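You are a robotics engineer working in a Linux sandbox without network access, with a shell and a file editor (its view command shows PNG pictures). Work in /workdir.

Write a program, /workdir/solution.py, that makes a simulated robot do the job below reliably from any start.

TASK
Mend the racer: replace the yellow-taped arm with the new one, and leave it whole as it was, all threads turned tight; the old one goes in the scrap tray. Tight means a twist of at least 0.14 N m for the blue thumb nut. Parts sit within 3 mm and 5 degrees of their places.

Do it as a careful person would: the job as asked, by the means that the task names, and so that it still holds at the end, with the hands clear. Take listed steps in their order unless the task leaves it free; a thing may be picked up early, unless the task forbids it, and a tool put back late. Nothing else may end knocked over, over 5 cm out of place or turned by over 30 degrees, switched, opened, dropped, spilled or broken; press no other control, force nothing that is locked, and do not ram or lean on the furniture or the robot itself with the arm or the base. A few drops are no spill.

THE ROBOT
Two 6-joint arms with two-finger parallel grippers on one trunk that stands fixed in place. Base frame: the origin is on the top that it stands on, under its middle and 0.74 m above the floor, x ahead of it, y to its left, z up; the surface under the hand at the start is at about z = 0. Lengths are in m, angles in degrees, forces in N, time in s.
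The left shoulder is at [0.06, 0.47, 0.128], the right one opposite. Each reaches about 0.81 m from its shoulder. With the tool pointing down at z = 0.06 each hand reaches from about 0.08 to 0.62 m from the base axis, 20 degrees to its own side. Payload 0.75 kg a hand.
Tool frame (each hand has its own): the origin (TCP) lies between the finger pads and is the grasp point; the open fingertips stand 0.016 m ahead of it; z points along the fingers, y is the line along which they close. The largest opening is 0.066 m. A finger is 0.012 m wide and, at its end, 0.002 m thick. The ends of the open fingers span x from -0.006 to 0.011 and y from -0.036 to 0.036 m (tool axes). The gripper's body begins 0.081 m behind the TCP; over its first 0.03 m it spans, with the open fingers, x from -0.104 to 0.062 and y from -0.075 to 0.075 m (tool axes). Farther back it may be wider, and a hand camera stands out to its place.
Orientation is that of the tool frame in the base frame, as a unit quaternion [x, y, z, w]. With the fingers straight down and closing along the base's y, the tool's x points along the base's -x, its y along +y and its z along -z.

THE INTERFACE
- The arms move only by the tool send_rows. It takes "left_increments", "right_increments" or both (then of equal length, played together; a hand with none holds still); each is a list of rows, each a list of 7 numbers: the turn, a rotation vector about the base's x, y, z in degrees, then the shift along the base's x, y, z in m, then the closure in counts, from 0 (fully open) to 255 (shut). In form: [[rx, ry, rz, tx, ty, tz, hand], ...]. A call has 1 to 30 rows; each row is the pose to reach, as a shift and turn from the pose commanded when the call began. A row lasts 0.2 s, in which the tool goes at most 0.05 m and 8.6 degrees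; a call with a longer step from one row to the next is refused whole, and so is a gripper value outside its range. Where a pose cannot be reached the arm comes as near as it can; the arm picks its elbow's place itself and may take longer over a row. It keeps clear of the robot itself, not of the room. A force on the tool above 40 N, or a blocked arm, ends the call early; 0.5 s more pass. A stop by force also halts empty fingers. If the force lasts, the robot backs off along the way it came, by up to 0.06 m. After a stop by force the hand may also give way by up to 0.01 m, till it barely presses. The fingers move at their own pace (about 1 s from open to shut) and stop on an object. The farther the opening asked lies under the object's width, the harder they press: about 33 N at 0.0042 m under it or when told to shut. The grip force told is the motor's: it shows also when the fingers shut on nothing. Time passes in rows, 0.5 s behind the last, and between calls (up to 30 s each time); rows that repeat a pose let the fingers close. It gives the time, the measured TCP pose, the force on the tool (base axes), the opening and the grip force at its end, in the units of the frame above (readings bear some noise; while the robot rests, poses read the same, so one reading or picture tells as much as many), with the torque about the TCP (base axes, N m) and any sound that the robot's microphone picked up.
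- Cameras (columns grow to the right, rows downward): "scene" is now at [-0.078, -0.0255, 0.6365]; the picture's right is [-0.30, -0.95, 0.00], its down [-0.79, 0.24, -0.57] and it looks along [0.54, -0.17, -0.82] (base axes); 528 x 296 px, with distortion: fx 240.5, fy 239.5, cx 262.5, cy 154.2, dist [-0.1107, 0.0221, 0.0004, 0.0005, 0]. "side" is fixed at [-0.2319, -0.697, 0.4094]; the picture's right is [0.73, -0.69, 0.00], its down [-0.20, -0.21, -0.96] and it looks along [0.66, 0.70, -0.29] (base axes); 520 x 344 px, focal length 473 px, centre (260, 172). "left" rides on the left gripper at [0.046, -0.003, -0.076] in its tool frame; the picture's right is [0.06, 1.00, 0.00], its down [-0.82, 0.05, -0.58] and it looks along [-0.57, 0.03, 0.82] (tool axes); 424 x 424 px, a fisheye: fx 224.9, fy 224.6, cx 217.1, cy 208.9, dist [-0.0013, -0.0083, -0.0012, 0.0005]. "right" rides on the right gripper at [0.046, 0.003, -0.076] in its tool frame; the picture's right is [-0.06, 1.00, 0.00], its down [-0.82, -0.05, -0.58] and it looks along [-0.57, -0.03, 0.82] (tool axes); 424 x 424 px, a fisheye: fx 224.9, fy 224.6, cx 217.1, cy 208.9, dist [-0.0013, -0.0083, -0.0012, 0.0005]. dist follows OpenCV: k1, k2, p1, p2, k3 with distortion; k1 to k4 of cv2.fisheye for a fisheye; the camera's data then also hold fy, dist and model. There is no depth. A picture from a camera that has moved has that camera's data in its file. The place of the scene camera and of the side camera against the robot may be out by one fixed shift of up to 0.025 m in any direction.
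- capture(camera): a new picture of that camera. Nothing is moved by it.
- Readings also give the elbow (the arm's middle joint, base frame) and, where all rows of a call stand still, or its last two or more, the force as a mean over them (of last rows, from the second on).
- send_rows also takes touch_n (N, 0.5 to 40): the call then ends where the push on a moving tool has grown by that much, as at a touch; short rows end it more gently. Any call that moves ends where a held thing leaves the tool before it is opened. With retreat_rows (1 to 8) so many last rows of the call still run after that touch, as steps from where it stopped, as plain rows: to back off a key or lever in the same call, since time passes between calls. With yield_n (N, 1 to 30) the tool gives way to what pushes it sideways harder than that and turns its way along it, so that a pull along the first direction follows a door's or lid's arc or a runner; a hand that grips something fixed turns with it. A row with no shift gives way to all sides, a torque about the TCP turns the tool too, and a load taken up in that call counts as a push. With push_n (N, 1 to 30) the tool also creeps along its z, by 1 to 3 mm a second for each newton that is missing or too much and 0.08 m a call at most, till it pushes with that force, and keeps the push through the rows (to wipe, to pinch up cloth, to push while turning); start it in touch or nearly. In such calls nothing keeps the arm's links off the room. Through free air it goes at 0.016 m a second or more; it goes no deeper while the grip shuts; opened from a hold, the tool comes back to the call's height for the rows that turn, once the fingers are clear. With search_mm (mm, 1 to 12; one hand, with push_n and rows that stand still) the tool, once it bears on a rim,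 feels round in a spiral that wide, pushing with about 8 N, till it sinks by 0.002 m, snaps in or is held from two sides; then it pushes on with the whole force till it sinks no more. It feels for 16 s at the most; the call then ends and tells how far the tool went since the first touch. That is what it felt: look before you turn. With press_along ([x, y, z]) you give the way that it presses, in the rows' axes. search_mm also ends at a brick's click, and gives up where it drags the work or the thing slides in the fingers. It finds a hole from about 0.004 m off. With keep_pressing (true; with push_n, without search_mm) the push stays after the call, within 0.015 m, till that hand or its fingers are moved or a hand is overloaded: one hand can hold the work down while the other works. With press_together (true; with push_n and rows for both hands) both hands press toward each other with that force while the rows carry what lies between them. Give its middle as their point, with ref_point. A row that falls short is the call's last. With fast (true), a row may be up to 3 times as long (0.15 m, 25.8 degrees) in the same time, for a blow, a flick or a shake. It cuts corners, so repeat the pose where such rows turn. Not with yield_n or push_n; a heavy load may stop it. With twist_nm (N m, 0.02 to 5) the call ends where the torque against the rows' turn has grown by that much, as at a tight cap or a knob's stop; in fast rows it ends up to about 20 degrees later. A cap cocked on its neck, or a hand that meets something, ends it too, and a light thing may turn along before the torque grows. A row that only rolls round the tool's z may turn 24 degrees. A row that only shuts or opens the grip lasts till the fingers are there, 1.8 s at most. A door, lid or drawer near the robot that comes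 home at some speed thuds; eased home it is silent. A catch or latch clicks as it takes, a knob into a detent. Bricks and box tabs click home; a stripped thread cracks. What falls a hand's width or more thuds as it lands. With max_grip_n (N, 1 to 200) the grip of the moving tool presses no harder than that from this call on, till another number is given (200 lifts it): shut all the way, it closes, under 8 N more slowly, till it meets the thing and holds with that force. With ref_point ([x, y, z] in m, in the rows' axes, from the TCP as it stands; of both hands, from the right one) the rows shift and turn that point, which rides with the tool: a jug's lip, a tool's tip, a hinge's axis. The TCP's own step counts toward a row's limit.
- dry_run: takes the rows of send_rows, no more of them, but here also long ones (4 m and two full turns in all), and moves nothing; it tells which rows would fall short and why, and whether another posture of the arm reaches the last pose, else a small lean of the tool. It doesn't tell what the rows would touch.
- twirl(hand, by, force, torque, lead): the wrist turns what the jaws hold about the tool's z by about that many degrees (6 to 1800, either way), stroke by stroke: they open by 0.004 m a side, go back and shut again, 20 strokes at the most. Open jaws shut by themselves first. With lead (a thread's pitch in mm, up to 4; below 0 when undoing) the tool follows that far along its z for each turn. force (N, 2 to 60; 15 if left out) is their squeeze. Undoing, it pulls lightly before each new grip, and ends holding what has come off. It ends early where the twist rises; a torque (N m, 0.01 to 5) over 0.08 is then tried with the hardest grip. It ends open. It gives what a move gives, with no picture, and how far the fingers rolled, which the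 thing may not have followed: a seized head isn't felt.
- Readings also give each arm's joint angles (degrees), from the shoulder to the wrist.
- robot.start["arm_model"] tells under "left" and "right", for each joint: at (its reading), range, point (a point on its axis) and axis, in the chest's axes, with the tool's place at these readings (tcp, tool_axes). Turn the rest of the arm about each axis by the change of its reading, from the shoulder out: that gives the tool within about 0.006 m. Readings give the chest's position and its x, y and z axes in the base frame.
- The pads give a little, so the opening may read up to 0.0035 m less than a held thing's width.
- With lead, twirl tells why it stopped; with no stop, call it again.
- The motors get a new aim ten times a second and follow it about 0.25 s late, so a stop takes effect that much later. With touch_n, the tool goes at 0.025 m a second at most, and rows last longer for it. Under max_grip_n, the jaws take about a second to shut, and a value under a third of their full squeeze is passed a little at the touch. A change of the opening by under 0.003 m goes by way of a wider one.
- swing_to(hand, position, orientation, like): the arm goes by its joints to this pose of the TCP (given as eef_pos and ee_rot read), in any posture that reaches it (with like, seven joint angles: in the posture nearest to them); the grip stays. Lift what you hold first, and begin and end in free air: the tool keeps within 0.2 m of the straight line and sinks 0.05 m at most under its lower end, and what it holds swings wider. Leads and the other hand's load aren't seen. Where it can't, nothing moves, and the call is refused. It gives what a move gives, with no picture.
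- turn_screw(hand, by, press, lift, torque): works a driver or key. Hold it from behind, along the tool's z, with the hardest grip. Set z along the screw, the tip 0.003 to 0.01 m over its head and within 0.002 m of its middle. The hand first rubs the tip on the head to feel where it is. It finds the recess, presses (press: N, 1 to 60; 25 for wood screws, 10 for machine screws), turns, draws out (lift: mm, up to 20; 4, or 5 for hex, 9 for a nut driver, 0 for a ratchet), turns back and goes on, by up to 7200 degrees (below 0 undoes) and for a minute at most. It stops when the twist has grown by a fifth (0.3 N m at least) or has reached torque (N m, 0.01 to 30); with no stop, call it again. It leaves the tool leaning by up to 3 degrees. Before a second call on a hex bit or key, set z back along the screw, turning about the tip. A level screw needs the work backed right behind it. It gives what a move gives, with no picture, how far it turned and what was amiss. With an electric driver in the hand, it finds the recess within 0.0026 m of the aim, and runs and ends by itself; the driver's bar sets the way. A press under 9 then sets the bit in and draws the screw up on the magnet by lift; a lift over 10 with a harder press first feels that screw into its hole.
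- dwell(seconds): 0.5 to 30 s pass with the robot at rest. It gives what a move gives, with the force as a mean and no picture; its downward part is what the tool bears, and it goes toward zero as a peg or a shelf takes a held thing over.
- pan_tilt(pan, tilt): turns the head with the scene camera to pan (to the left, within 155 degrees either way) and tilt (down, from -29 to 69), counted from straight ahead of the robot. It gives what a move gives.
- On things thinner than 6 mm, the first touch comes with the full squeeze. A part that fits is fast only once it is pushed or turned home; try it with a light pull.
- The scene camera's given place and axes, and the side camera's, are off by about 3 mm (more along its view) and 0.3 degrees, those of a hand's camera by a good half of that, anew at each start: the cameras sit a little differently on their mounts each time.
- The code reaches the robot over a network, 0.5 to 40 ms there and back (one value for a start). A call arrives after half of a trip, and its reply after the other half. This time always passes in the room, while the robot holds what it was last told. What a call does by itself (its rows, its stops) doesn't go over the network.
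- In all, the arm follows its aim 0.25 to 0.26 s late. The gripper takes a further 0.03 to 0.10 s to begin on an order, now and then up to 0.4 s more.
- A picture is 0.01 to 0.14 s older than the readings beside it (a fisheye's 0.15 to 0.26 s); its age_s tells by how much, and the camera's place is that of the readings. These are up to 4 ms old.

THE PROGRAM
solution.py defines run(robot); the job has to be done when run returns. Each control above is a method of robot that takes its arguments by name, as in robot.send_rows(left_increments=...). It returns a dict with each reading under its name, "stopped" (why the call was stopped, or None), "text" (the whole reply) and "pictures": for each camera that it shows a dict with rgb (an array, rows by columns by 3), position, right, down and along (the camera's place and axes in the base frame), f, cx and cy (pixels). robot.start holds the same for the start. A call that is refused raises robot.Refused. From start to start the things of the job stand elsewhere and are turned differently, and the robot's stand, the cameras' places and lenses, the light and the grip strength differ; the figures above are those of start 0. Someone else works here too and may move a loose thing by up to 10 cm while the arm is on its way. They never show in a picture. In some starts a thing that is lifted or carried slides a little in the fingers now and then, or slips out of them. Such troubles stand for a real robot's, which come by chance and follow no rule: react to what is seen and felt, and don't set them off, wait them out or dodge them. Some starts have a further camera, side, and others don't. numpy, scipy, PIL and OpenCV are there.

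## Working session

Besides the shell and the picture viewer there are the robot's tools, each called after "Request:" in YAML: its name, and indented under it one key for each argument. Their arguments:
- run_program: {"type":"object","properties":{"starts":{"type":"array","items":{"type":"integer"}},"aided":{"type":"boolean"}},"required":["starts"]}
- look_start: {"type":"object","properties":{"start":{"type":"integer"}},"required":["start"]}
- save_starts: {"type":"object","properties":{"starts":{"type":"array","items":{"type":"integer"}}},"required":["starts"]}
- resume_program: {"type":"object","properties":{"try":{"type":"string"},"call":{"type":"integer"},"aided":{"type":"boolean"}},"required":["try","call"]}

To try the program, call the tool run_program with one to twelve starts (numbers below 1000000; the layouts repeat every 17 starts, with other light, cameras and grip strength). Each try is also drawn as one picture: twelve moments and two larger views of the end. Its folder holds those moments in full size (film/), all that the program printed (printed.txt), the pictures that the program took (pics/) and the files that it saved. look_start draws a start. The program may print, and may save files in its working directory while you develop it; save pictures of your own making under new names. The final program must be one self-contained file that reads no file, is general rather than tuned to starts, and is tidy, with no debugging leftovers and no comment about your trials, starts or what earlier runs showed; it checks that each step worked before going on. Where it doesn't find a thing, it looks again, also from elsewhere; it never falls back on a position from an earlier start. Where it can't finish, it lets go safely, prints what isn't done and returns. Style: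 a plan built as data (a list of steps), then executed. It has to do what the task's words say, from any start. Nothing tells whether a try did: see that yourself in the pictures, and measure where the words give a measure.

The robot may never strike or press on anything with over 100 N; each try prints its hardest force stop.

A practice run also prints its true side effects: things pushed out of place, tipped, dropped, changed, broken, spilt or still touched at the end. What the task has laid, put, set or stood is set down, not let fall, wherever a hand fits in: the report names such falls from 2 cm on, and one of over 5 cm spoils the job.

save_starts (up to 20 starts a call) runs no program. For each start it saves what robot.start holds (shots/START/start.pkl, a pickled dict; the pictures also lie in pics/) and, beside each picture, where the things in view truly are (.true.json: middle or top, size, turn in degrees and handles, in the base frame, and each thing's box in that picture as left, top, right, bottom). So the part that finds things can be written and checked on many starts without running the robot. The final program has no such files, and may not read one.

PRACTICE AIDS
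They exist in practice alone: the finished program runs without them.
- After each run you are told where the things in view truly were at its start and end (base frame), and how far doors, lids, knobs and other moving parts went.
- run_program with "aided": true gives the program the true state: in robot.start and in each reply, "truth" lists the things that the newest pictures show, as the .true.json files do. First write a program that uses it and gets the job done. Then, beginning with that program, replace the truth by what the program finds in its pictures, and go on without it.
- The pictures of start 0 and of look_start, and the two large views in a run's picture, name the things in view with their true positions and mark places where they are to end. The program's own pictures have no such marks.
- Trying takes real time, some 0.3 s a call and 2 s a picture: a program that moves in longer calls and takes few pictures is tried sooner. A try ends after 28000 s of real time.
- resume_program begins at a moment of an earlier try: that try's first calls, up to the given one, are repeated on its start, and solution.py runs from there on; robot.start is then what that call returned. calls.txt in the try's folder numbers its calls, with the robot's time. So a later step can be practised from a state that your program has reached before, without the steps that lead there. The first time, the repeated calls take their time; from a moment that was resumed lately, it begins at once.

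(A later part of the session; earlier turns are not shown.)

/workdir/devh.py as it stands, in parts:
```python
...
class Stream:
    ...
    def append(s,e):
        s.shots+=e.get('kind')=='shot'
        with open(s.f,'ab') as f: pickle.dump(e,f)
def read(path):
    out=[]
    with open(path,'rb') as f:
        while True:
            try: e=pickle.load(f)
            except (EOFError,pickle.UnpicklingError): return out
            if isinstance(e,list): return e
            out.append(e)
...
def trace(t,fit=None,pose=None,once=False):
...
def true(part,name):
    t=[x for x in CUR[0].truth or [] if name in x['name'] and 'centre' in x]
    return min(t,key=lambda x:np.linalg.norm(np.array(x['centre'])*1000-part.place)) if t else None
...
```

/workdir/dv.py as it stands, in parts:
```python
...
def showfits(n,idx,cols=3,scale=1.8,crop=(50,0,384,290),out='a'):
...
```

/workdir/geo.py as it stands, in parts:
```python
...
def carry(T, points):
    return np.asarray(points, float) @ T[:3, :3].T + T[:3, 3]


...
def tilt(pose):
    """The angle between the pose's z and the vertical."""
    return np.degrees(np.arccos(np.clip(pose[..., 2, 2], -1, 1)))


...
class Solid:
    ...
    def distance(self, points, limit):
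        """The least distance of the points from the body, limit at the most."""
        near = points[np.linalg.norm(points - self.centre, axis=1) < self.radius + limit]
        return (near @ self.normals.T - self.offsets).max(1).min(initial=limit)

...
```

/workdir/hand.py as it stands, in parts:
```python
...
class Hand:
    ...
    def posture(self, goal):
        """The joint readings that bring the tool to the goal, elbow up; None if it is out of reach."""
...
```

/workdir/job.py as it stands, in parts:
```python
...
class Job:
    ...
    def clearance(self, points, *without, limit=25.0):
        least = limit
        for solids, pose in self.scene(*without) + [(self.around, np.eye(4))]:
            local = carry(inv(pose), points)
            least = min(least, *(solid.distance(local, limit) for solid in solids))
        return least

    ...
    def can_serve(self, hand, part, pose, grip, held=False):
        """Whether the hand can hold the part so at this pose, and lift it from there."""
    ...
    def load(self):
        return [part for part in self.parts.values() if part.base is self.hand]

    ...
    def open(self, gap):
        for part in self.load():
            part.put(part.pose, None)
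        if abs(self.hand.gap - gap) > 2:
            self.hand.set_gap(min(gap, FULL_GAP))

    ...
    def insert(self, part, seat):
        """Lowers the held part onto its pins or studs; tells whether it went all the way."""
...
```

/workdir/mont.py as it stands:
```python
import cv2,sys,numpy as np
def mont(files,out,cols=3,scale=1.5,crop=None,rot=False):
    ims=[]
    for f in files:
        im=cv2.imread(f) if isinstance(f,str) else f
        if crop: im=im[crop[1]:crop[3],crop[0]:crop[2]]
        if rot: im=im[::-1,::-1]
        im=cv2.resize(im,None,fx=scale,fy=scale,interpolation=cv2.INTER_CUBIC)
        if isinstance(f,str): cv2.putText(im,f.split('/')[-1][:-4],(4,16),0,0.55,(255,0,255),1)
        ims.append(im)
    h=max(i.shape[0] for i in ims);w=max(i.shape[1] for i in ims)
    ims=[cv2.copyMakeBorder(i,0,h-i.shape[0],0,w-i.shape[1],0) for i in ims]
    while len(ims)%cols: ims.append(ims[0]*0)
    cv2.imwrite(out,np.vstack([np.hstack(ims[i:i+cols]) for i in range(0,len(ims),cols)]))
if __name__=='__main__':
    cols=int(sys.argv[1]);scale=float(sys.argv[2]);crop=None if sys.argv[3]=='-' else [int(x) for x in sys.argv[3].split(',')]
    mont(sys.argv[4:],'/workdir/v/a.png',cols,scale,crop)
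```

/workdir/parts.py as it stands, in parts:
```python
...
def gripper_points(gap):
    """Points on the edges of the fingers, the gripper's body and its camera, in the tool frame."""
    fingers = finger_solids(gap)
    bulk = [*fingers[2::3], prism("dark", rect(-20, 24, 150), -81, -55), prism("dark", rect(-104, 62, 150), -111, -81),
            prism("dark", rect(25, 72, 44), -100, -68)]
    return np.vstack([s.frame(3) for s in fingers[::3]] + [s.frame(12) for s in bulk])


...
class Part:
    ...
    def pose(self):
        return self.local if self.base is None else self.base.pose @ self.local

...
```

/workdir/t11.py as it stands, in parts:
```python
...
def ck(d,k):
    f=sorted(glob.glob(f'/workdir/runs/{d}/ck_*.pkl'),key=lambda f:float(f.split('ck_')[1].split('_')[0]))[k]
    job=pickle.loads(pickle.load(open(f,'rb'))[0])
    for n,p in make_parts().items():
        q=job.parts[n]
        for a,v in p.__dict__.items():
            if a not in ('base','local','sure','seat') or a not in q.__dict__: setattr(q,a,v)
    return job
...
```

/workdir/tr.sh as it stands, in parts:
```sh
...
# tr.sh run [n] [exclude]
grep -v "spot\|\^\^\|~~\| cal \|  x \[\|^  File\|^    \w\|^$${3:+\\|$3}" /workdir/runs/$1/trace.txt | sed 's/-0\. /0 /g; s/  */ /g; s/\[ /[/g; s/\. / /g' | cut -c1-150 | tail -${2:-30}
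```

View /workdir/runs/028_start2/film.png

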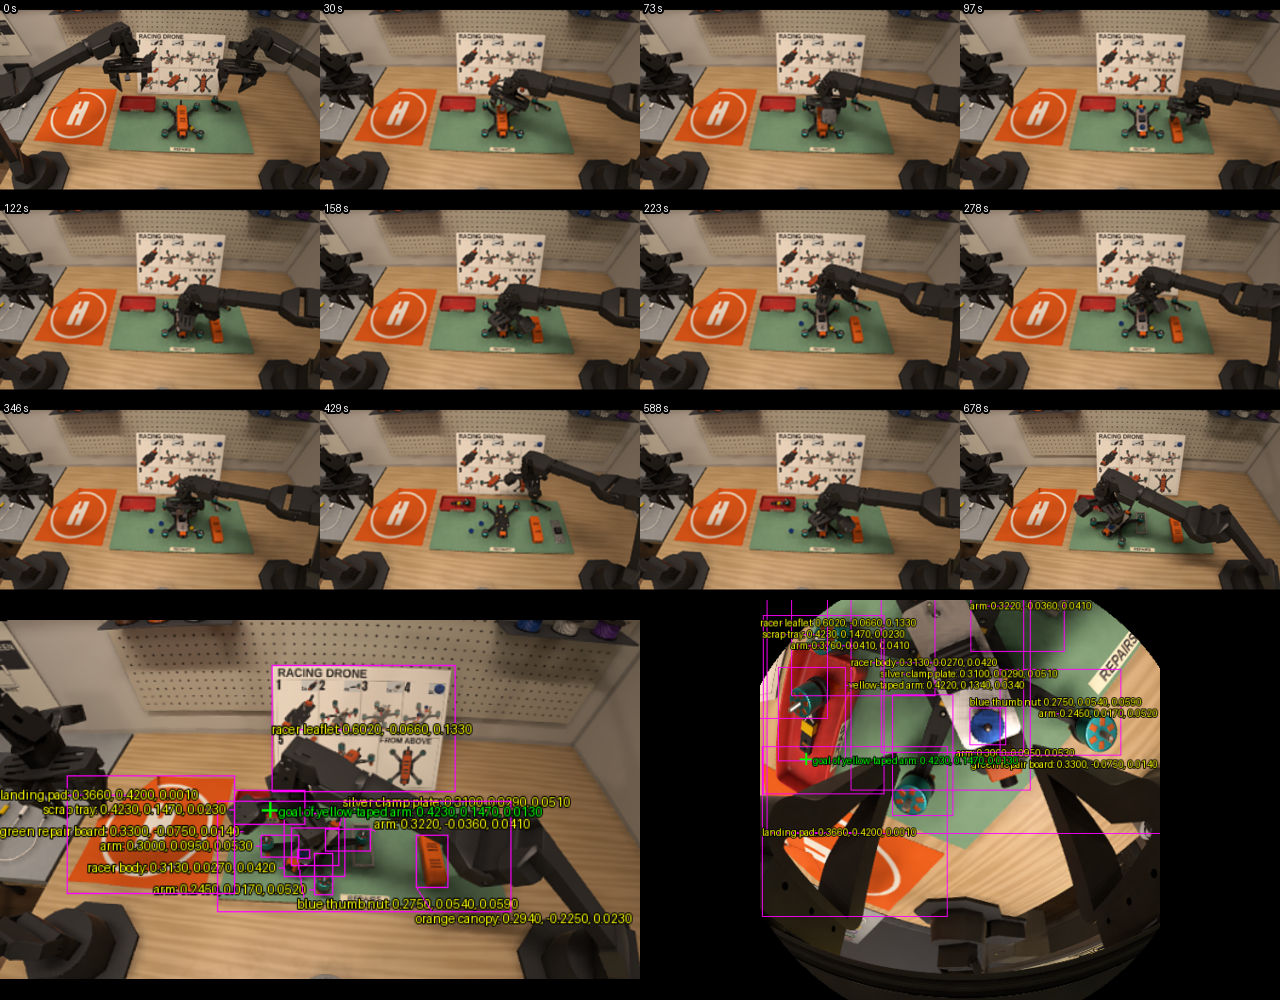

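```bash
cd /workdir; cat > seg.sh <<'E'
#!/bin/bash
# seg.sh run from to [exclude]
awk -v a=$2 -v b=$3 '$1+0>=a && $1+0<=b' /workdir/runs/$1/trace.txt | grep -v "  x \[\| body ${4:+\\|$4}" | sed 's/-0\. /0 /g; s/  */ /g; s/\[ /[/g; s/\. / /g' | awk '{k=$0; sub(/^ *[0-9]+ [0-9.]+ /,"",k); if(k!=p) print; p=k}' | cut -c1-${W:-140}
E
chmod +x seg.sh; ./seg.sh 028_start1 310 320; echo; ./seg.sh 028_start2 160 190 regrip; echo;  ./seg.sh 028_start4 170 181 regrip; echo; ./seg.sh 028_start9 220 231 regrip
```

```text
 310 506.1 === put on the clamp plate
 313 510.6 spot front nut 0.91 0.50/7 at [368 -211 22.6 65.8 -81.9 -75.9] by [0.8 -2.5 2.5] [-0.9 -4.3 -2.4]
 313 510.6 spot front nut 0.90 0.41/6 at [293.4 -171.9 16.7 83.6 30.9 32.3] by [1 -6.2 -3.4] [-1.8 -1.6 0.7]
 313 510.6 spot front nut 0.87 0.36/5 at [306.4 -246 21 18.9 118.4 117.1] by [2.3 -5 0.9] [-0.6 0.4 2.1]
 313 510.6 spot front nut 0.85 0.36/7 at [330 -201.9 58.7 61 168.1 -2.2] by [6.9 -2.1 -0.3] [-1.7 -0.6 0.1]
 316 514.8 spot front nut 0.98 0.67/9 at [349.3 -165.5 17.2 83.4 -31 -32.7] by [0.4 1.4 -2.9] [-1.9 1.8 -1 ]
 316 514.8 spot front nut 0.98 0.51/9 at [290.1 -237 20.1 38 107.4 103.6] by [-1 0.1 0.1] [-1.4 1.8 1.5]
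 316 514.8 spot front nut 0.98 0.90/17 at [319.7 -202 54.1 -76.3 162.6 3.8] by [-0.1 -1.1 -4.9] [2.3 0.7 0.3]
 316 514.8 spot front nut 0.97 0.89/17 at [319.9 -201.1 53.7 -172.4 -46.1 0.9] by [-0.6 -1.8 -5.3] [1.3 1 0 ]
 319 519.9 spot front nut 0.98 1.00/31 at [319.5 -199.9 53.4 -178.2 -14 -4.8] by [-1.2 -0.4 -5.6] [1.4 -3 -1 ]
 319 519.9 spot front nut 0.97 0.48/14 at [362.8 -215.6 20.6 57.6 -79 -84.3] by [1.8 0.2 0.6] [1.2 3.5 2.1]
 319 519.9 spot front nut 0.97 0.99/32 at [324.6 -197.3 -37.5 -1.5 -4.2 99.1] by [4.5 2.6 -9.9] [2 -3.4 -0.8]
 319 519.9 spot front nut 0.97 0.99/32 at [324.6 -197 -37.5 2.3 -3.5 1.5] by [4.5 3 -9.9] [2.3 -3.5 1.5]
 319 519.9 spot front nut 0.98 0.99/31 at [320.3 -200.9 52.9 -74.7 160.5 2.4] by [0.6 1.1 -1.2] [0.4 -2.7 -0.4]
 319 519.9 TROUBLE set the front nut on its stud: no grip takes the front nut to its place
 320 540.7 cpu 64

 161 282.4 rear nut 0.86/39 at [379 -68.3 3.5 0 -0.2 0.7] by [0.1 0 0.1] [0 0 -0.]
 161 282.4 height 3.36 model 3.31
 163 287.5 stroke -319 gap 21.2 mz -0.05 True
 166 292.2 rear nut 0.89/41 at [379.5 -68.4 4.1 0.1 -0.1 0.8] by [0.1 0 -0.1] [0 0 0.]
 166 292.2 height 3.93 model 4.05
 169 298.4 stroke -320 gap 21.1 mz -0.02 True
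 172 303.0 rear nut 0.86/41 at [379.3 -68.3 5.1 0.1 -0.3 0.8] by [0 0 -0.] [0 0 0.]
 172 303.0 height 4.70 model 4.70
 174 308.0 stroke -320 gap 21.0 mz 0.0 True
 176 310.3 rear nut 0.63/13 at [379.1 -68.8 34.9 -0.1 -0.1 1 ] by [0.5 0.2 -0.1] [0 0 0.]
 176 310.3 hold 0.69/16 at [362 -79.9 34.2 -11.6 17.1 2 ] by [-16.6 -11 -0.8] [-11.6 17.1 1 ]
 176 310.3 TROUBLE take off the rear nut: the rear nut has slid in the fingers
 177 314.0 take rear nut right False [378.45 -69.88 123.18 -0.02 -0.2 -147.21] [278.53 58.33 36.27 26.48 8.43 -146.92]
 180 319.1 rear nut 0.51/16 at [280.7 61.2 6.3 0 0.3 0 ] by [3 1.4 1.2] [0 0 0.]
 180 319.1 hold 0.99/33 at [286.4 65.1 9.6 5 -7.3 1.2] by [8.7 5.2 4.4] [5 -7.5 1.2]
 180 319.1 TROUBLE take off the rear nut: the rear nut has slid in the fingers
 181 322.3 take rear nut right False [276.98 58.65 96.63 26.09 8.04 -147.07] [277.68 58.48 32.98 15.02 4.44 -148.71]
 183 324.6 rear nut 0.93/30 at [281.5 59.4 8.2 0.1 0 1 ] by [0 0 0.] [0 0 0.]
 183 324.6 room 44 40
 189 332.6 rear nut 0.96/39 at [278.3 60 -34.4 -0.8 1.7 1.7] by [-2.1 -0.8 -4.6] [-0.9 1.7 0.6]
 190 333.9 === take off the rear nut
 190 333.9 take plate right False [337.72 -68.61 56.24 0.03 -0.19 0.64] [303 -319.97 30.4 0 0 0.64]

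 172 308.7 rear nut 0.94/47 at [373.4 -25.1 4.6 0.2 -0.3 0.4] by [0 0 -0.1] [0 0 0.]
 172 308.7 height 4.64 model 4.77
 177 317.9 stroke -320 gap 20.9 mz -0.05 True
 179 320.2 rear nut 0.58/15 at [373.7 -25.1 33 0.2 -0.3 0.3] by [0.7 0.6 0 ] [0 0 -0.]
 179 320.2 hold 0.75/16 at [379.3 -19.5 32.5 9.3 -12.1 2.2] by [6.3 6.2 -0.5] [9.1 -11.8 1.9]
 179 320.2 TROUBLE take off the rear nut: the rear nut has slid in the fingers
 180 323.6 take rear nut right False [370.76 -28.29 117.93 -0.38 -0.16 -146.05] [322.79 55.41 32.57 17.06 -7.64 122.13]

 221 396.6 stroke -320 gap 21.1 mz -0.04 True
 224 401.2 rear nut 0.91/45 at [372 -131.6 4.3 0 -0.1 -0.5] by [0.1 0 -0.6] [0 0 0.]
 224 401.2 height 4.20 model 4.80
 227 408.0 stroke -320 gap 21.0 mz -0.01 True
 229 410.2 rear nut 0.59/14 at [371.5 -132.4 33.2 -0.2 -0.1 -0.4] by [0 0.3 0 ] [0 0 -0.]
 229 410.2 hold 0.75/20 at [344.7 -150.8 42.3 -22.2 31.5 2.2] by [-26.8 -18.1 9.2] [-21.9 31.7 2.5]
 229 410.2 TROUBLE take off the rear nut: the rear nut has slid in the fingers
 230 413.6 take rear nut right False [370.65 -132.2 121.67 0.14 -0.03 -148.03] [315.18 16.33 31.59 50.57 15.41 -147.08]
```

```bash
cd /workdir; ./seg.sh 028_start1 108 120 regrip; python3 - <<'E'
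from dv import *
import cv2
ims=[]
for r,c in (('028_start2','176'),('028_start4','179'),('028_start9','229'),('028_start2','180'),('028_start1','113'),('028_start1','119'),('028_start1','316'),('028_start1','319')):
    showfits(r,[c],1,2.4,(140,110,300,270),'t'); ims.append(cv2.imread('v/t.png'))
mont(ims,'v/a.png',4,1)
E
```

```text
 109 199.3 front nut 0.88/22 at [280.9 -122.3 33.9 0 0 1.5] by [0.2 0 -0.1] [0 0 0.]
 109 199.3 take front nut right False [280.26 -122.61 94.01 -0.16 -0.23 -138.87] [319.66 -199.38 32.49 0.24 -0.02 131.13]
 114 207.1 front nut 1.00/30 at [320.1 -200.4 7 -0.2 -0.1 -88.7] by [0 0.1 -0.3] [0 0 0.]
 114 207.1 room 88 88
 119 213.6 front nut 0.39/16 at [320.4 -199.2 -29.3 0.8 0 -88.7] by [0 0.9 -1.2] [0.5 -0.3 0 ]
 120 214.8 === take off the front nut
```

View /workdir/v/a.png

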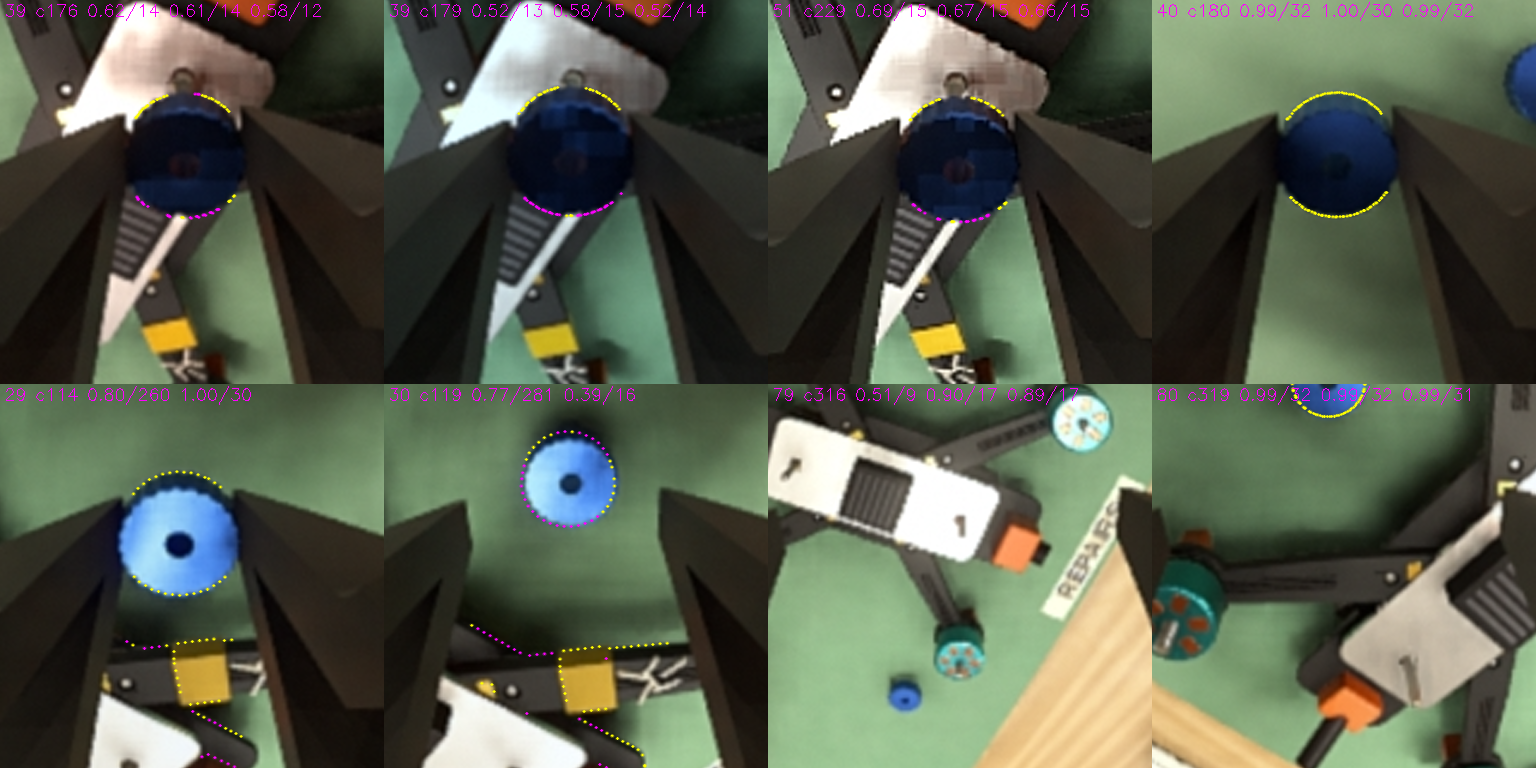

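```bash
cd /workdir; cat > tp.py <<'E'
"""tp.py run name from to: truth of a thing per picture"""
import sys,numpy as np
from devh import read
L=read(f'/workdir/runs/{sys.argv[1]}/log.pkl'); a,b=int(sys.argv[3]),int(sys.argv[4]); last=None
for e in L:
    if e['kind']=='shot' and a<=e['n']<=b:
        v=[(np.round(np.array(t['centre'])*1000).astype(int).tolist(),int(t['yaw']),t.get('tilt')) for t in e['truth'] or [] if sys.argv[2] in t['name'] and 'centre' in t]
        if v!=last: print(e['n'],*v)
        last=v
E
echo "3: new arm"; ./seg.sh 028_start3 229 266 'beside\|miss'| head -24; echo "3: plate";./seg.sh 028_start3 288 312 'spot' | head; python3 tp.py 028_start3 plate 288 312; echo "3 nut"; ./seg.sh 028_start3 344 349;  python3 tp.py 028_start3 nut 200 360 | tail -5; echo "4 plate";  ./seg.sh 028_start4 296 307; python3 tp.py 028_start4 plate 228 320; echo 8; ./seg.sh 028_start8 185 196; python3 tp.py 028_start8 plate 185 202
```

```text
3: new arm
 229 399.4 === lay the taped arm in the scrap tray
 229 399.4 take new arm right False [336.17 -376.33 58.29 4.12 8.37 167.92] [254.61 -199.38 56.5 13.98 2.4 -158.9 ]
 232 406.2 new arm 0.83/150 at [426.6 -357.7 -21.5 -19.8 -2 -166.3] by [1 0.9 0 ] [0.4 0.1 -0.1]
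 234 408.2 new arm 0.81/180 at [426 -357.9 -21.9 -19.8 -2.8 -166.1] by [-0.6 -0.2 -0.4] [-0.5 0 0.3]
 240 416.1 new arm 0.85/213 at [426.9 -356.4 -7.1 -18.3 -1.5 -165.4] by [1.4 1.4 0.4] [0.9 -0.5 0.6]
 244 424.0 new arm 0.82/171 at [330.5 -126.2 16.7 -0.3 -0.7 -134.3] by [-0.1 -0.1 -0.3] [-0.2 -0.1 0.1]
 246 426.0 new arm 0.81/165 at [332.6 -121.9 9.9 -0.1 0.1 -134.8] by [0 0 -0.1] [0.1 0 0 ]
 248 427.6 new arm 0.81/169 at [332.4 -119.1 9.7 0.2 0.2 -135.1] by [0.1 0 0.1] [0.1 -0.1 -0.1]
 250 429.2 new arm 0.81/163 at [332 -119.5 9.4 0 0.2 -135.1] by [-0.1 0 -0.1] [0 0.1 0 ]
 252 431.2 new arm 0.69/142 at [333.5 -119.7 6.4 4.4 -1.3 -134.4] by [2.5 1.5 6.6] [1.2 -4.2 0.5]
 254 432.9 new arm 0.83/168 at [331.5 -119.9 21.3 1.9 0.5 -134.7] by [1.1 0.4 2.4] [0.6 -1 -0.1]
 256 435.0 new arm 0.83/170 at [331.6 -118 7.8 0.3 0.5 -134.7] by [-0.1 0 -0.1] [0.1 0.2 -0.1]
 258 436.7 new arm 0.80/169 at [330.8 -119.9 7 0 0 -134.7] by [0 0 0.1] [0 -0.1 0 ]
 260 438.4 new arm 0.83/171 at [331.3 -119.4 7.3 0.1 0.1 -134.7] by [0 -0.1 -0.1] [0 0.1 0 ]
 262 440.0 new arm 0.80/165 at [331.5 -119.2 7.7 0.3 0.3 -134.7] by [0 0 0.] [0 0 -0.]
 264 442.2 new arm 0.75/161 at [333.8 -120.2 7.5 5.3 -0.8 -134.4] by [3 1.6 7.9] [1.8 -4.5 0.2]
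 264 442.2 TROUBLE put in the new arm: the new arm has slid in the fingers
 265 444.5 take new arm right False [255.91 -193.84 89.9 5.76 -0.7 -160.25] [256.08 -195.63 58.07 -0.52 -1.19 -160.24]
3: plate
 289 472.6 plate 0.97/366 at [299.4 40.5 -25.3 0.6 -0.1 0.6] by [0 0 0.1] [0 0.2 0.1]
 293 477.3 plate 0.96/414 at [299.3 40.4 -27.2 0.4 -0.3 0.5] by [-0.2 0 -1.9] [-0.2 -0.2 -0.1]
 297 483.1 ! send_rows ['stopped in row 1 (right hand): the held thing left the tool; the commanded pose is now the measured one']
 299 484.9 plate 0.95/399 at [302.2 44.4 -2.9 1.3 -1 0.3] by [0.2 -0.7 1.8] [-0.3 0 -0.2]
 303 491.5 plate 0.90/376 at [334 -120.7 48.2 0.7 -0.7 0.7] by [0.1 -0.3 0 ] [-0.4 -0.1 0.1]
 303 491.5 miss [[1.6, 1.5, 47.3], [1.5, 1.7, 48.2]] f [-0.1, -1.4, 0.3]
 303 491.5 beside [0 -0.37] askew 0.2
 305 494.2 plate 0.92/377 at [332.8 -120.3 36.8 0.9 -0.4 0.5] by [-0.1 0 0.1] [-0.1 0.1 0 ]
 305 494.2 miss [[0.5, 1.9, 36.4], [0.5, 1.8, 36.7]] f [0.6, 0.7, -1.3]
 305 494.2 beside [-0.59 0.51] askew 0.1
289 ([298, 38, 16], -90, 0)
299 ([301, 41, 39], -90, 1)
303 ([332, -123, 90], -90, 1)
305 ([331, -123, 78], -90, 1)
307 ([330, -125, 74], -90, 1)
309 ([329, -124, 72], -90, 0)
311 ([330, -125, 72], -90, 1)
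3 nut
 344 535.4 === put on the clamp plate
 344 535.4 take front nut right False [218.94 0.77 29.43 0.71 -0.13 90.8 ] [287.59 -122.55 62.19 -0.01 0.05 90.67]
 348 541.7 front nut 0.48/18 at [218.9 3.3 -28.2 0.5 0.3 0.8] by [0.3 2.7 -0.2] [0 0 0.]
 348 541.7 TROUBLE set the front nut on its stud: the front nut is not where it was
276 ([218, -2, 16], -59, 0) ([320, -22, 16], -54, 0)
303 ([320, -22, 16], -54, 0)
307 ([218, -2, 16], -59, 0) ([320, -22, 16], -54, 0)
323 ([320, -22, 16], -54, 0)
325 ([218, -2, 16], -59, 0) ([320, -22, 16], -54, 0)
4 plate
 296 496.3 === put in the new arm
 297 497.3 === see that arm 1 sits on its pins
 298 498.3 === see that arm 2 sits on its pins
 299 499.3 === see that arm 3 sits on its pins
 299 499.3 take plate left False [277.41 118.93 31.18 0.47 -0.33 -179.49] [326.43 -24.73 55.87 -0.1 -0.15 -179.79]
 306 514.9 plate 0.03/9 at [277.7 118.3 -27.1 -0.2 0.6 0.2] by [-3 -0.4 -2.4] [0 0.9 -0.3]
 306 514.9 TROUBLE put on the clamp plate: the plate is not where it was
231 ([280, 120, 16], -90, 0)
306 ([280, 206, 16], -93, 0)
8
 185 324.7 plate 1.00/405 at [328.4 -173.1 -0.1 0 0.3 0.9] by [-0.1 0.1 0 ] [0.1 0 0 ]
 189 330.9 plate 0.99/379 at [330.3 -172.2 32.6 0.1 -0.2 0.6] by [0.9 0.1 0.4] [0.1 -0.3 -0.5]
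 193 337.6 plate 0.69/270 at [337.5 -420.2 7.5 0.2 5.4 1.6] by [-2.8 -0.6 -1.6] [0.1 5.4 0.9]
 193 337.6 TROUBLE take off the clamp plate: the plate has slid in the fingers
 194 339.7 take plate right False [342.54 -419.11 98.49 0.28 -0.59 1.05] [339.25 -419.04 32.68 -0.02 -5.21 1.07]
 196 341.9 plate 0.68/268 at [338.7 -420.6 9.7 0.1 0.5 1.2] by [-0.1 0 -0.1] [0.1 0.2 -0.1]
 196 341.9 room 0 0
185 ([330, -176, 41], -90, 0)
189 ([331, -175, 74], -90, 0)
193 ([338, -424, 44], -89, 1)
196 ([336, -424, 46], -90, 4)
201 ([339, -423, 16], -89, 0)
```

```bash
cd /workdir; ./seg.sh 028_start9 67 166 'height\|nut 0\|nut 1' | head -50; echo;  ./seg.sh 028_start4 195 232 'nut 0\|nut 1'
```

```text
 67 122.5 === take off the canopy
 78 137.8 regrip [0.92 -1 -12.29]
 82 145.9 stroke -319 gap 20.6 mz -0.05 True
 85 150.6 regrip [-0.02 -0.18 0.46]
 87 156.0 stroke -320 gap 20.5 mz -0.04 True
 90 160.7 regrip [0.02 -1.81 0.59]
 93 167.3 stroke -319 gap 20.3 mz -0.05 True
 96 172.0 regrip [0.79 -0.54 -0.2 ]
 98 177.2 stroke -319 gap 20.7 mz -0.07 True
 101 181.9 regrip [0.8 -1.2 -0.23]
 104 188.6 stroke -320 gap 20.8 mz -0.06 True
 107 193.3 regrip [0.18 -1.62 -0.34]
 110 199.9 stroke -320 gap 21.1 mz -0.07 True
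 113 204.8 regrip [-0.01 -1.27 -0.48]
 116 211.3 stroke -320 gap 20.9 mz -0.01 True
 119 216.0 regrip [0.54 -1.31 -0.95]
 122 222.6 stroke -320 gap 21.1 mz -0.01 True
 125 227.3 regrip [-0.26 -2.33 -1.63]
 128 233.9 stroke -320 gap 20.9 mz -0.03 True
 131 238.9 regrip [-0.28 -1.32 -0.31]
 134 245.4 stroke -320 gap 20.4 mz 0.0 True
 137 250.1 regrip [-0.06 -1.54 -0.96]
 141 258.2 stroke -320 gap 20.3 mz -0.02 True
 144 262.9 regrip [-0.4 -1.71 -1.33]
 148 271.0 stroke -320 gap 20.6 mz 0.01 True
 151 275.7 regrip [0.28 -0.84 -0.03]
 153 281.0 stroke -319 gap 20.9 mz -0.03 True
 155 283.4 take front nut right False [283.15 -130.45 93.68 -0.12 0.06 -138.88] [319.87 -39.78 32.27 0.08 -0.24 131.12]
 160 291.7 room 81 81
 166 299.7 === take off the front nut

 195 348.4 === take off the rear nut
 195 348.4 take plate left False [324.45 -24.63 55.2 15.75 -0.07 -178.72] [274.74 119.95 29.68 15.64 0.08 -178.74]
 201 363.1 spot racer 0.20 0.15/81 at [278 -48 -8.4 -2.7 -9.1 -149.9] by [0 -8.4 -8.4] [-7 0.2 -0.1]
 201 363.1 cal [0.93, 0.93, 0.82, 0.82] 0.93/644 at [327.8 -30.1 -1.3 -0.8 -0.1 1.2] by [-2 -5.4 -1.3] [-0.7 0 0.6]
 204 368.7 cal [0.89] 0.89/732 at [328.2 -26.2 0.6 0.3 -0.3 1.1] by [1.7 -2.1 0.6] [0.3 -0.3 0 ]
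 206 372.1 cal [0.92] 0.92/804 at [327 -27.4 -0.1 -0.2 0.2 0.5] by [-0.3 -0.1 0.1] [-0.2 0.2 0.1]
 209 376.7 cal [0.9] 0.90/740 at [328 -27.9 -1.9 -0.1 0 0.5] by [0.5 -1 -1.6] [-0.1 0 0.1]
 212 381.2 cal [0.93] 0.93/694 at [327.6 -28.1 -0.1 -0.2 -0.2 0.7] by [-0.3 -1 0.7] [-0.2 -0.2 0 ]
 215 384.1 plate 0.98/350 at [329.8 -25.4 -0.2 -0.4 -0.2 0.5] by [0.1 -0.7 0 ] [-0.1 0 -0.2]
 217 386.1 plate 0.96/399 at [329.8 -25.3 0.1 -0.2 -0.3 0.3] by [0 0.2 0 ] [0.2 -0.1 0 ]
 222 393.3 plate 0.91/355 at [328.9 -23.3 27.2 0.5 0 0.3] by [-0.1 0.2 0.3] [0.1 0 0.2]
 226 399.5 plate 0.88/353 at [280.9 119.2 11.9 -0.2 -0.1 0.7] by [-0.1 0 -0.2] [0 0 0.]
 226 399.5 room 0 0
 231 405.9 plate 0.98/381 at [280.7 118.8 -24.7 -0.2 -0.3 0.5] by [0.2 0.2 0.4] [0.1 -0.3 -0.1]
 232 407.1 === take off the clamp plate
 232 407.1 take old arm left False [251.87 -94.42 55.77 -26.42 7.18 148.61] [404.94 149.05 59.33 25.63 -18.22 -172.14]
```

```bash
cd /workdir; for s in 1 2 3 4 9; do echo "--- $s"; sed -n '/=== lay the taped/,/=== put in the new/p' runs/028_start$s/trace.txt | grep "miss\|beside\|sits new" | sed 's/  */ /g; s/\[//g; s/\]//g; s/,//g' | awk '{k=$1; $1="";$2=""; if(k==p) printf " |%s",$0; else printf "\n%s%s",k,$0; p=k}' | sed 's/ f [-0-9.]* [-0-9.]* / fz /' | cut -c1-110; echo; done
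```

```text
--- 1

253  miss -1.8 0.1 17.8 -1.8 0.1 17.7 fz -1.0 |  beside -3.4 -2.18 askew 0.0
255  miss -0.5 -0.1 9.4 -0.4 -0.1 9.3 fz -1.5 |  beside -1.11 -1.1 askew 0.0
257  miss -0.1 0.4 9.7 -0.1 0.4 9.6 fz -0.3 |  beside -0.83 -0.66 askew 0.0
259  miss 0.4 1.2 10.2 0.4 1.2 10.0 fz -0.5 |  beside -0.34 0.12 askew 0.0
261  miss 0.3 -0.0 3.2 0.3 -0.0 3.0 fz -1.3
263  miss 0.4 0.0 -0.2 0.4 0.0 -0.3 fz -0.4
266  miss 0.3 0.2 -0.1 0.3 0.3 -0.2 fz -1.0
270  sits new arm -0.39 -0.47 -0.13 -0.03 -0.03 -0.03

--- 2

262  miss -1.2 -0.6 16.7 -1.3 -0.5 16.8 fz -0.7 |  beside -2.61 -2.4 askew 0.1
264  miss -0.8 0.6 7.4 -0.7 0.5 7.5 fz -1.1 |  beside -1.16 0.02 askew 0.1
266  miss 0.7 1.5 8.6 0.7 1.5 8.6 fz -0.4 |  beside 0.14 0.78 askew 0.0
268  miss 0.5 1.1 8.5 0.5 1.1 8.5 fz -0.8 |  beside -0.03 0.41 askew 0.1
270  miss -0.3 -0.8 3.2 -0.2 -0.9 3.3 fz -0.7
272  miss 0.2 -0.1 0.3 0.2 -0.2 0.4 fz 6.8
275  miss 0.2 0.4 -0.1 0.3 0.3 -0.3 fz -0.2
280  sits new arm -0.24 -0.65 -0.08 -0. -0.03 0.74

--- 3

244  miss -0.4 -4.2 16.3 -0.3 -4.3 16.5 fz -1.0 |  beside -1.68 -6.36 askew 0.1
246  miss 1.1 -1.9 9.7 1.1 -1.9 9.8 fz -0.9 |  beside 0.45 -2.97 askew 0.0
248  miss 1.1 1.6 9.7 1.0 1.7 9.7 fz -1.8 |  beside 0.43 0.57 askew 0.1
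250  miss 0.9 1.0 9.4 0.8 1.1 9.5 fz -0.1 |  beside 0.22 0.03 askew 0.1
252  miss 0.8 0.4 5.2 0.9 0.3 4.6 fz 1.3
254  miss -0.4 0.3 20.8 -0.4 0.3 20.5 fz -0.8 |  beside -2.17 -2.36 askew 0.0
256  miss 0.5 2.6 7.7 0.5 2.6 7.6 fz -1.0 |  beside 0.03 1.94 askew 0.0
258  miss -0.5 0.3 6.9 -0.6 0.3 7.0 fz -2.1 |  beside -0.92 -0.24 askew 0.0
260  miss 0.1 1.2 7.3 0.1 1.2 7.3 fz -0.7 |  beside -0.27 0.6 askew 0.0
262  miss 0.3 1.1 7.5 0.3 1.1 7.5 fz -1.0 |  beside -0.12 0.45 askew 0.0
267  miss -1.2 -0.5 15.8 -1.1 -0.6 15.9 fz -0.9 |  beside -2.53 -2.52 askew 0.2
269  miss 0.3 1.0 7.3 0.3 1.0 7.3 fz -0.8 |  beside -0.09 0.4 askew 0.0
271  miss -0.1 -0.4 1.4 -0.0 -0.4 1.2 fz -0.9
273  miss 0.3 0.3 0.2 0.3 0.3 0.2 fz 1.0
276  miss 0.6 -0.8 0.1 0.6 -0.8 0.2 fz -0.1
280  sits new arm -0.34 -0.33 -0.05 0.01 -0.02 -0.08

--- 4

273  miss -1.4 -2.1 17.1 -1.4 -2.1 17.2 fz -0.6 |  beside -2.52 -3.98 askew 0.0
275  miss 1.9 -0.0 8.6 1.9 -0.0 8.6 fz -0.4 |  beside 1.46 -0.76 askew 0.0
277  miss 4.1 -4.2 8.8 4.1 -4.2 8.8 fz -1.0 |  beside 3.68 -4.97 askew 0.0
279  miss -1.8 0.2 6.0 -1.8 0.2 6.0 fz -1.5 |  beside -1.96 -0.17 askew 0.0
281  miss -0.4 0.3 6.6 -0.4 0.3 6.6 fz -0.6 |  beside -0.67 -0.11 askew 0.0
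283  miss -0.2 0.6 6.9 -0.2 0.6 6.8 fz -1.5 |  beside -0.47 0.14 askew 0.0
285  miss -0.2 -0.4 -0.0 -0.2 -0.4 -0.1 fz -1.0
287  miss -0.3 -0.2 -0.1 -0.2 -0.2 -0.1 fz -0.6
290  miss -0.1 0.2 -0.0 -0.2 0.3 0.0 fz 0.3
295  sits new arm -0.09 -0.11 0.02 0.04 -0. -0.3

--- 9

310  miss 2.3 -0.2 19.4 2.3 -0.2 19.3 fz -1.3 |  beside 0.85 -2.96 askew 0.0
312  miss -0.3 -0.9 7.9 -0.3 -0.9 7.9 fz -2.6 |  beside -0.76 -1.68 askew 0.0
314  miss -0.4 1.1 8.8 -0.3 1.0 8.8 fz -0.3 |  beside -0.87 0.07 askew 0.1
316  miss -0.1 1.0 9.1 -0.0 1.0 9.0 fz -0.5 |  beside -0.62 -0.03 askew 0.1
318  miss -0.1 1.2 9.2 -0.0 1.1 9.1 fz -1.5 |  beside -0.59 0.08 askew 0.1
320  miss 0.1 1.2 9.5 0.1 1.1 9.4 fz -1.4 |  beside -0.49 0.01 askew 0.1
322  miss -0.1 -0.3 1.0 -0.0 -0.4 1.1 fz -1.2
324  miss 0.2 0.4 0.4 0.3 0.3 0.3 fz -0.8
327  miss 0.1 -0.3 0.4 0.1 -0.2 0.7 fz -0.6
331  sits new arm -0.33 -0.25 -0.08 0.02 -0.03 -0.03
```

```bash
cd /workdir; cat t11.py | head -20; ls runs/028_start8/ck*; grep "spot new" runs/028_start8/trace.txt | sed 's/  */ /g'| cut -c1-130; python3 - <<'E'
from dv import *
showfits('028_start8',['27','30'],2,1.6,(0,0,424,424))
E
```

```text
import sys,time,pickle,glob; from job import *
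import devh
np.set_printoptions(precision=1,suppress=True,linewidth=180)
class R: start={'time_s':2}
def ck(d,k):
    f=sorted(glob.glob(f'/workdir/runs/{d}/ck_*.pkl'),key=lambda f:float(f.split('ck_')[1].split('_')[0]))[k]
    job=pickle.loads(pickle.load(open(f,'rb'))[0])
    for n,p in make_parts().items():
        q=job.parts[n]
        for a,v in p.__dict__.items():
            if a not in ('base','local','sure','seat') or a not in q.__dict__: setattr(q,a,v)
    return job
def tray_goals(j,part):
    tray = j.parts["tray"].pose
    floor = shift(*tray[:2, 3], 4) @ turn("z", heading(tray))
    return [floor @ shift(x) @ turn("z", yaw) @ shift(-carry(rest, part.centre)[0]) @ rest
                 for rest in part.rests[:2] for x in (0, -16, 16) for yaw in (0, 180, -12, 168, 12, 192)]
if __name__=='__main__':
    for d in ('015_start0','015_start14'):
        j=ck(d,4); p=j.parts['old arm']; t=time.time()
runs/028_start8/ck_204.2_0.264_-0.044_0.059_0.229_0.400_0.252.pkl
runs/028_start8/ck_314.3_0.324_-0.064_0.059_0.229_0.400_0.252.pkl
runs/028_start8/ck_350.2_0.336_-0.424_0.068_0.229_0.400_0.252.pkl
runs/028_start8/ck_393.7_0.412_0.003_0.123_0.229_0.400_0.252.pkl
runs/028_start8/ck_63.9_0.460_-0.484_0.127_0.229_0.400_0.252.pkl
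runs/028_start8/ck_91.9_0.324_-0.324_0.067_0.229_0.400_0.252.pkl
 29 58.0 spot new arm 0.56 0.85/39 at [ 500. -439.2 -30.5 -21.3 -0.2 -133.6] by [ 1.5 -6.8 -8.5] [ 2.3 6.3 -5.5]
 29 58.0 spot new arm 0.54 0.88/38 at [ 497. -438.9 -27.6 -24.8 1. -135.5] by [-8.5 -7.4 -5.5] [2.7 8.6 2. ]
 29 58.0 spot new arm 0.45 0.82/38 at [ 500. -427.6 -21.3 -12.2 4.5 -127.9] by [ 16.1 -11.2 0.7] [ 8.7 3.8 -19.1]
 29 58.0 spot new arm 0.43 0.30/17 at [491.8 -73.2 -0.4 2.8 -5.9 -90.9] by [-7.1 0.5 -0.4] [-2.4 -5.3 9. ]
 31 62.0 spot new arm 0.74 0.36/57 at [ 500.4 -434.5 -21.7 -11.5 -0.4 -125.7] by [-2.2 5.8 0.4] [6. 0.3 3.5]
 31 62.0 spot new arm 0.71 0.18/22 at [ 526. -571.9 -15.3 8.5 2.1 145.6] by [ 1.2 -13.9 6.7] [-6.7 -4.5 -3.8]
 31 62.0 spot new arm 0.67 0.92/117 at [ 472.4 -412. 23.7 -52.6 97.5 -86.3] by [-8.2 -0.4 7. ] [ 9.8 -3.5 8.3]
 31 62.0 spot new arm 0.58 0.18/22 at [ 542.2 -519.9 -33.7 -19.1 -7.3 -177.7] by [ 0.7 1.5 -11.7] [-4.5 -0.7 1.6]
 31 62.0 spot new arm 0.74 0.33/51 at [ 493.3 -433. -21.4 -25.8 15.8 -130.4] by [-3.6 5.9 6.2] [11. 5.6 2.2]
```

View /workdir/v/a.png

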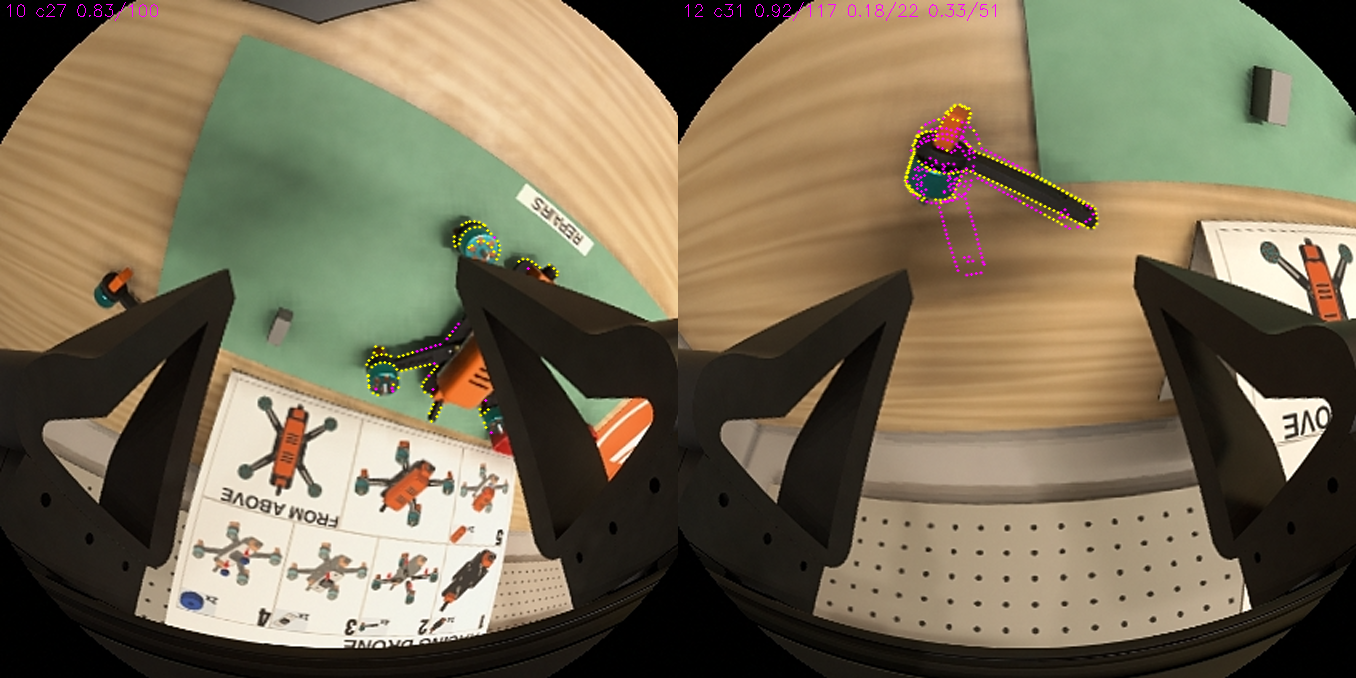

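```bash
cd /workdir; cat > /tmp/b.py <<'E'
import sys; sys.path.insert(0,'/workdir')
from t11 import *
j=ck('028_start8',-1); p=j.parts['new arm']; h=j.hand
print(p.pose, 'low',carry(p.pose,p.points)[:,2].min(),'bell',carry(p.pose,p.grips.centre))
ways=[(hh,l) for hh in range(-175,180,10) for l in range(-180,180,10)]
picks=p.pose@p.grips.poses; lean=tilt(picks@DOWN)
n=0
for k in np.flatnonzero(lean<56):
    tool=picks[k]; gap=p.grips.width+8; pts=gripper_points(gap); low=carry(p.pose,p.points)[:,2].min()
    a=(carry(tool,pts)[:,2]-8*(pts[:,2]<-30)).min()-low
    b=min(s.distance(carry(p.grips.poses[k],pts),5) for s in p.solids)
    if a>-3 and b>-1 and abs(ways[k][1])<=70:
        print(ways[k],f'{lean[k]:.0f} ground {a:.1f} self {b:.1f}',h.posture(tool) is not None,f'{j.clearance(carry(tool,pts),p):.0f}',j.can_serve(h,p,p.pose,p.grips.poses[k]))
E
python3 /tmp/b.py
```

```text
[[  -0.5   -0.1    0.8  472.4]
 [  -0.9    0.1   -0.5 -412. ]
 [  -0.    -1.    -0.1   23.7]
 [   0.     0.     0.     1. ]] low 0.9819101778007422 bell [ 458.1 -523.8   15.4]
(-125, 70) 42 ground -3.0 self 3.9 True -60 False
(-115, 60) 42 ground -0.8 self 3.9 True -58 False
(-115, 70) 34 ground -0.6 self 3.9 True -64 False
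(-105, 50) 47 ground 2.1 self 4.0 True -62 False
(-105, 60) 38 ground 2.0 self 4.0 True -66 False
(-105, 70) 29 ground 2.2 self 4.0 True -61 False
(-95, 50) 46 ground 5.2 self 3.9 True -62 False
(-95, 60) 36 ground 5.2 self 3.9 True -66 False
(-95, 70) 26 ground 5.3 self 3.9 True -50 False
(-85, 50) 46 ground 4.0 self 3.9 False -66 False
(-85, 60) 37 ground 3.9 self 3.9 False -56 False
(-85, 70) 27 ground 4.0 self 3.9 False -39 False
(-75, 50) 48 ground 0.9 self 4.0 False -64 False
(-75, 60) 39 ground 0.9 self 4.0 False -46 False
(-75, 70) 31 ground 1.0 self 4.0 False -29 False
(-65, 60) 44 ground -1.7 self 3.9 False -36 False
(-65, 70) 37 ground -1.6 self 3.9 False -20 False
(65, -70) 34 ground -0.6 self 3.9 True -69 False
(75, -70) 29 ground 2.2 self 4.0 True -71 False
(75, -60) 38 ground 0.2 self 4.0 True -66 False
(85, -70) 26 ground 5.4 self 3.9 True -79 False
(85, -60) 36 ground 5.2 self 3.9 True -68 False
(95, -70) 27 ground 4.1 self 3.9 True -81 False
(95, -60) 37 ground 3.9 self 3.9 True -73 False
(105, -70) 31 ground 1.0 self 4.0 True -72 False
(115, -70) 37 ground -1.6 self 3.9 True -64 False
```

```bash
cd /workdir; python3 - <<'E'
import json,glob
for k in range(17):
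    T={}
    for f in glob.glob(f'shots/{k}/pics/*.true.json'):
        d=json.load(open(f)); d=d if isinstance(d,list) else d.get('things',d)
        for t in d: T[t['name']]=t
    b=T['racer body']['centre']; l=T.get('racer leaflet')
    print(k,l and (l['centre'][0],round(l['centre'][1]-b[1],3),l['yaw'],l['size']),[ (n,t.get('centre')) for n,t in T.items() if not any(w in n for w in ('arm','racer','scrap','canopy','plate','board','landing','nut'))])
E
./seg.sh 028_start8 196 202
```

```text
0 (0.608, -0.009, -91.0, [0.42, 0.193, 0.265]) [('grey wire reel', [0.699, 0.265, 0.377])]
1 (0.607, -0.085, -93.0, [0.42, 0.193, 0.265]) []
2 (0.602, 0.009, -89.0, [0.42, 0.193, 0.265]) [('blue wire reel', [0.699, -0.435, 0.377]), ('grey wire reel', [0.699, 0.315, 0.377])]
3 (0.594, 0.013, -90.0, [0.42, 0.193, 0.265]) [('blue wire reel', [0.699, -0.485, 0.377])]
4 (0.595, -0.001, -92.0, [0.42, 0.193, 0.265]) []
5 (0.596, -0.084, -94.0, [0.42, 0.193, 0.265]) []
6 (0.613, 0.045, -91.0, [0.42, 0.193, 0.265]) [('grey wire reel', [0.699, 0.265, 0.377])]
7 (0.605, 0.054, -88.0, [0.42, 0.193, 0.265]) []
8 (0.588, 0.01, -89.0, [0.42, 0.193, 0.265]) []
9 (0.587, -0.013, -90.0, [0.42, 0.193, 0.265]) [('grey wire reel', [0.699, 0.265, 0.377])]
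10 (0.583, 0.026, -90.0, [0.42, 0.193, 0.265]) []
11 (0.609, -0.099, -89.0, [0.42, 0.193, 0.265]) [('blue wire reel', [0.699, -0.435, 0.377]), ('white wire reel', [0.699, -0.525, 0.377]), ('grey wire reel', [0.699, 0.315, 0.377])]
12 (0.599, -0.035, -93.0, [0.42, 0.193, 0.265]) [('blue wire reel', [0.699, -0.485, 0.377])]
13 (0.595, 0.065, -87.0, [0.42, 0.193, 0.265]) []
14 (0.608, 0.055, -89.0, [0.42, 0.193, 0.265]) [('grey wire reel', [0.699, 0.415, 0.377])]
15 (0.596, -0.039, -91.0, [0.42, 0.193, 0.265]) []
16 (0.605, 0.06, -90.0, [0.42, 0.193, 0.265]) []
 196 341.9 plate 0.68/268 at [338.7 -420.6 9.7 0.1 0.5 1.2] by [-0.1 0 -0.1] [0.1 0.2 -0.1]
 196 341.9 room 0 0
 201 349.1 plate 0.72/268 at [343.9 -418.6 -23.9 -0.3 0.9 1.3] by [1 0.9 -2.2] [-0.6 1.5 -0.6]
 202 350.2 === take off the clamp plate
 202 350.2 take old arm right False [255.03 -252.41 54.83 19.13 13.53 -108.11] [413.27 -22.81 59.25 13.39 16.91 -75.92]
```

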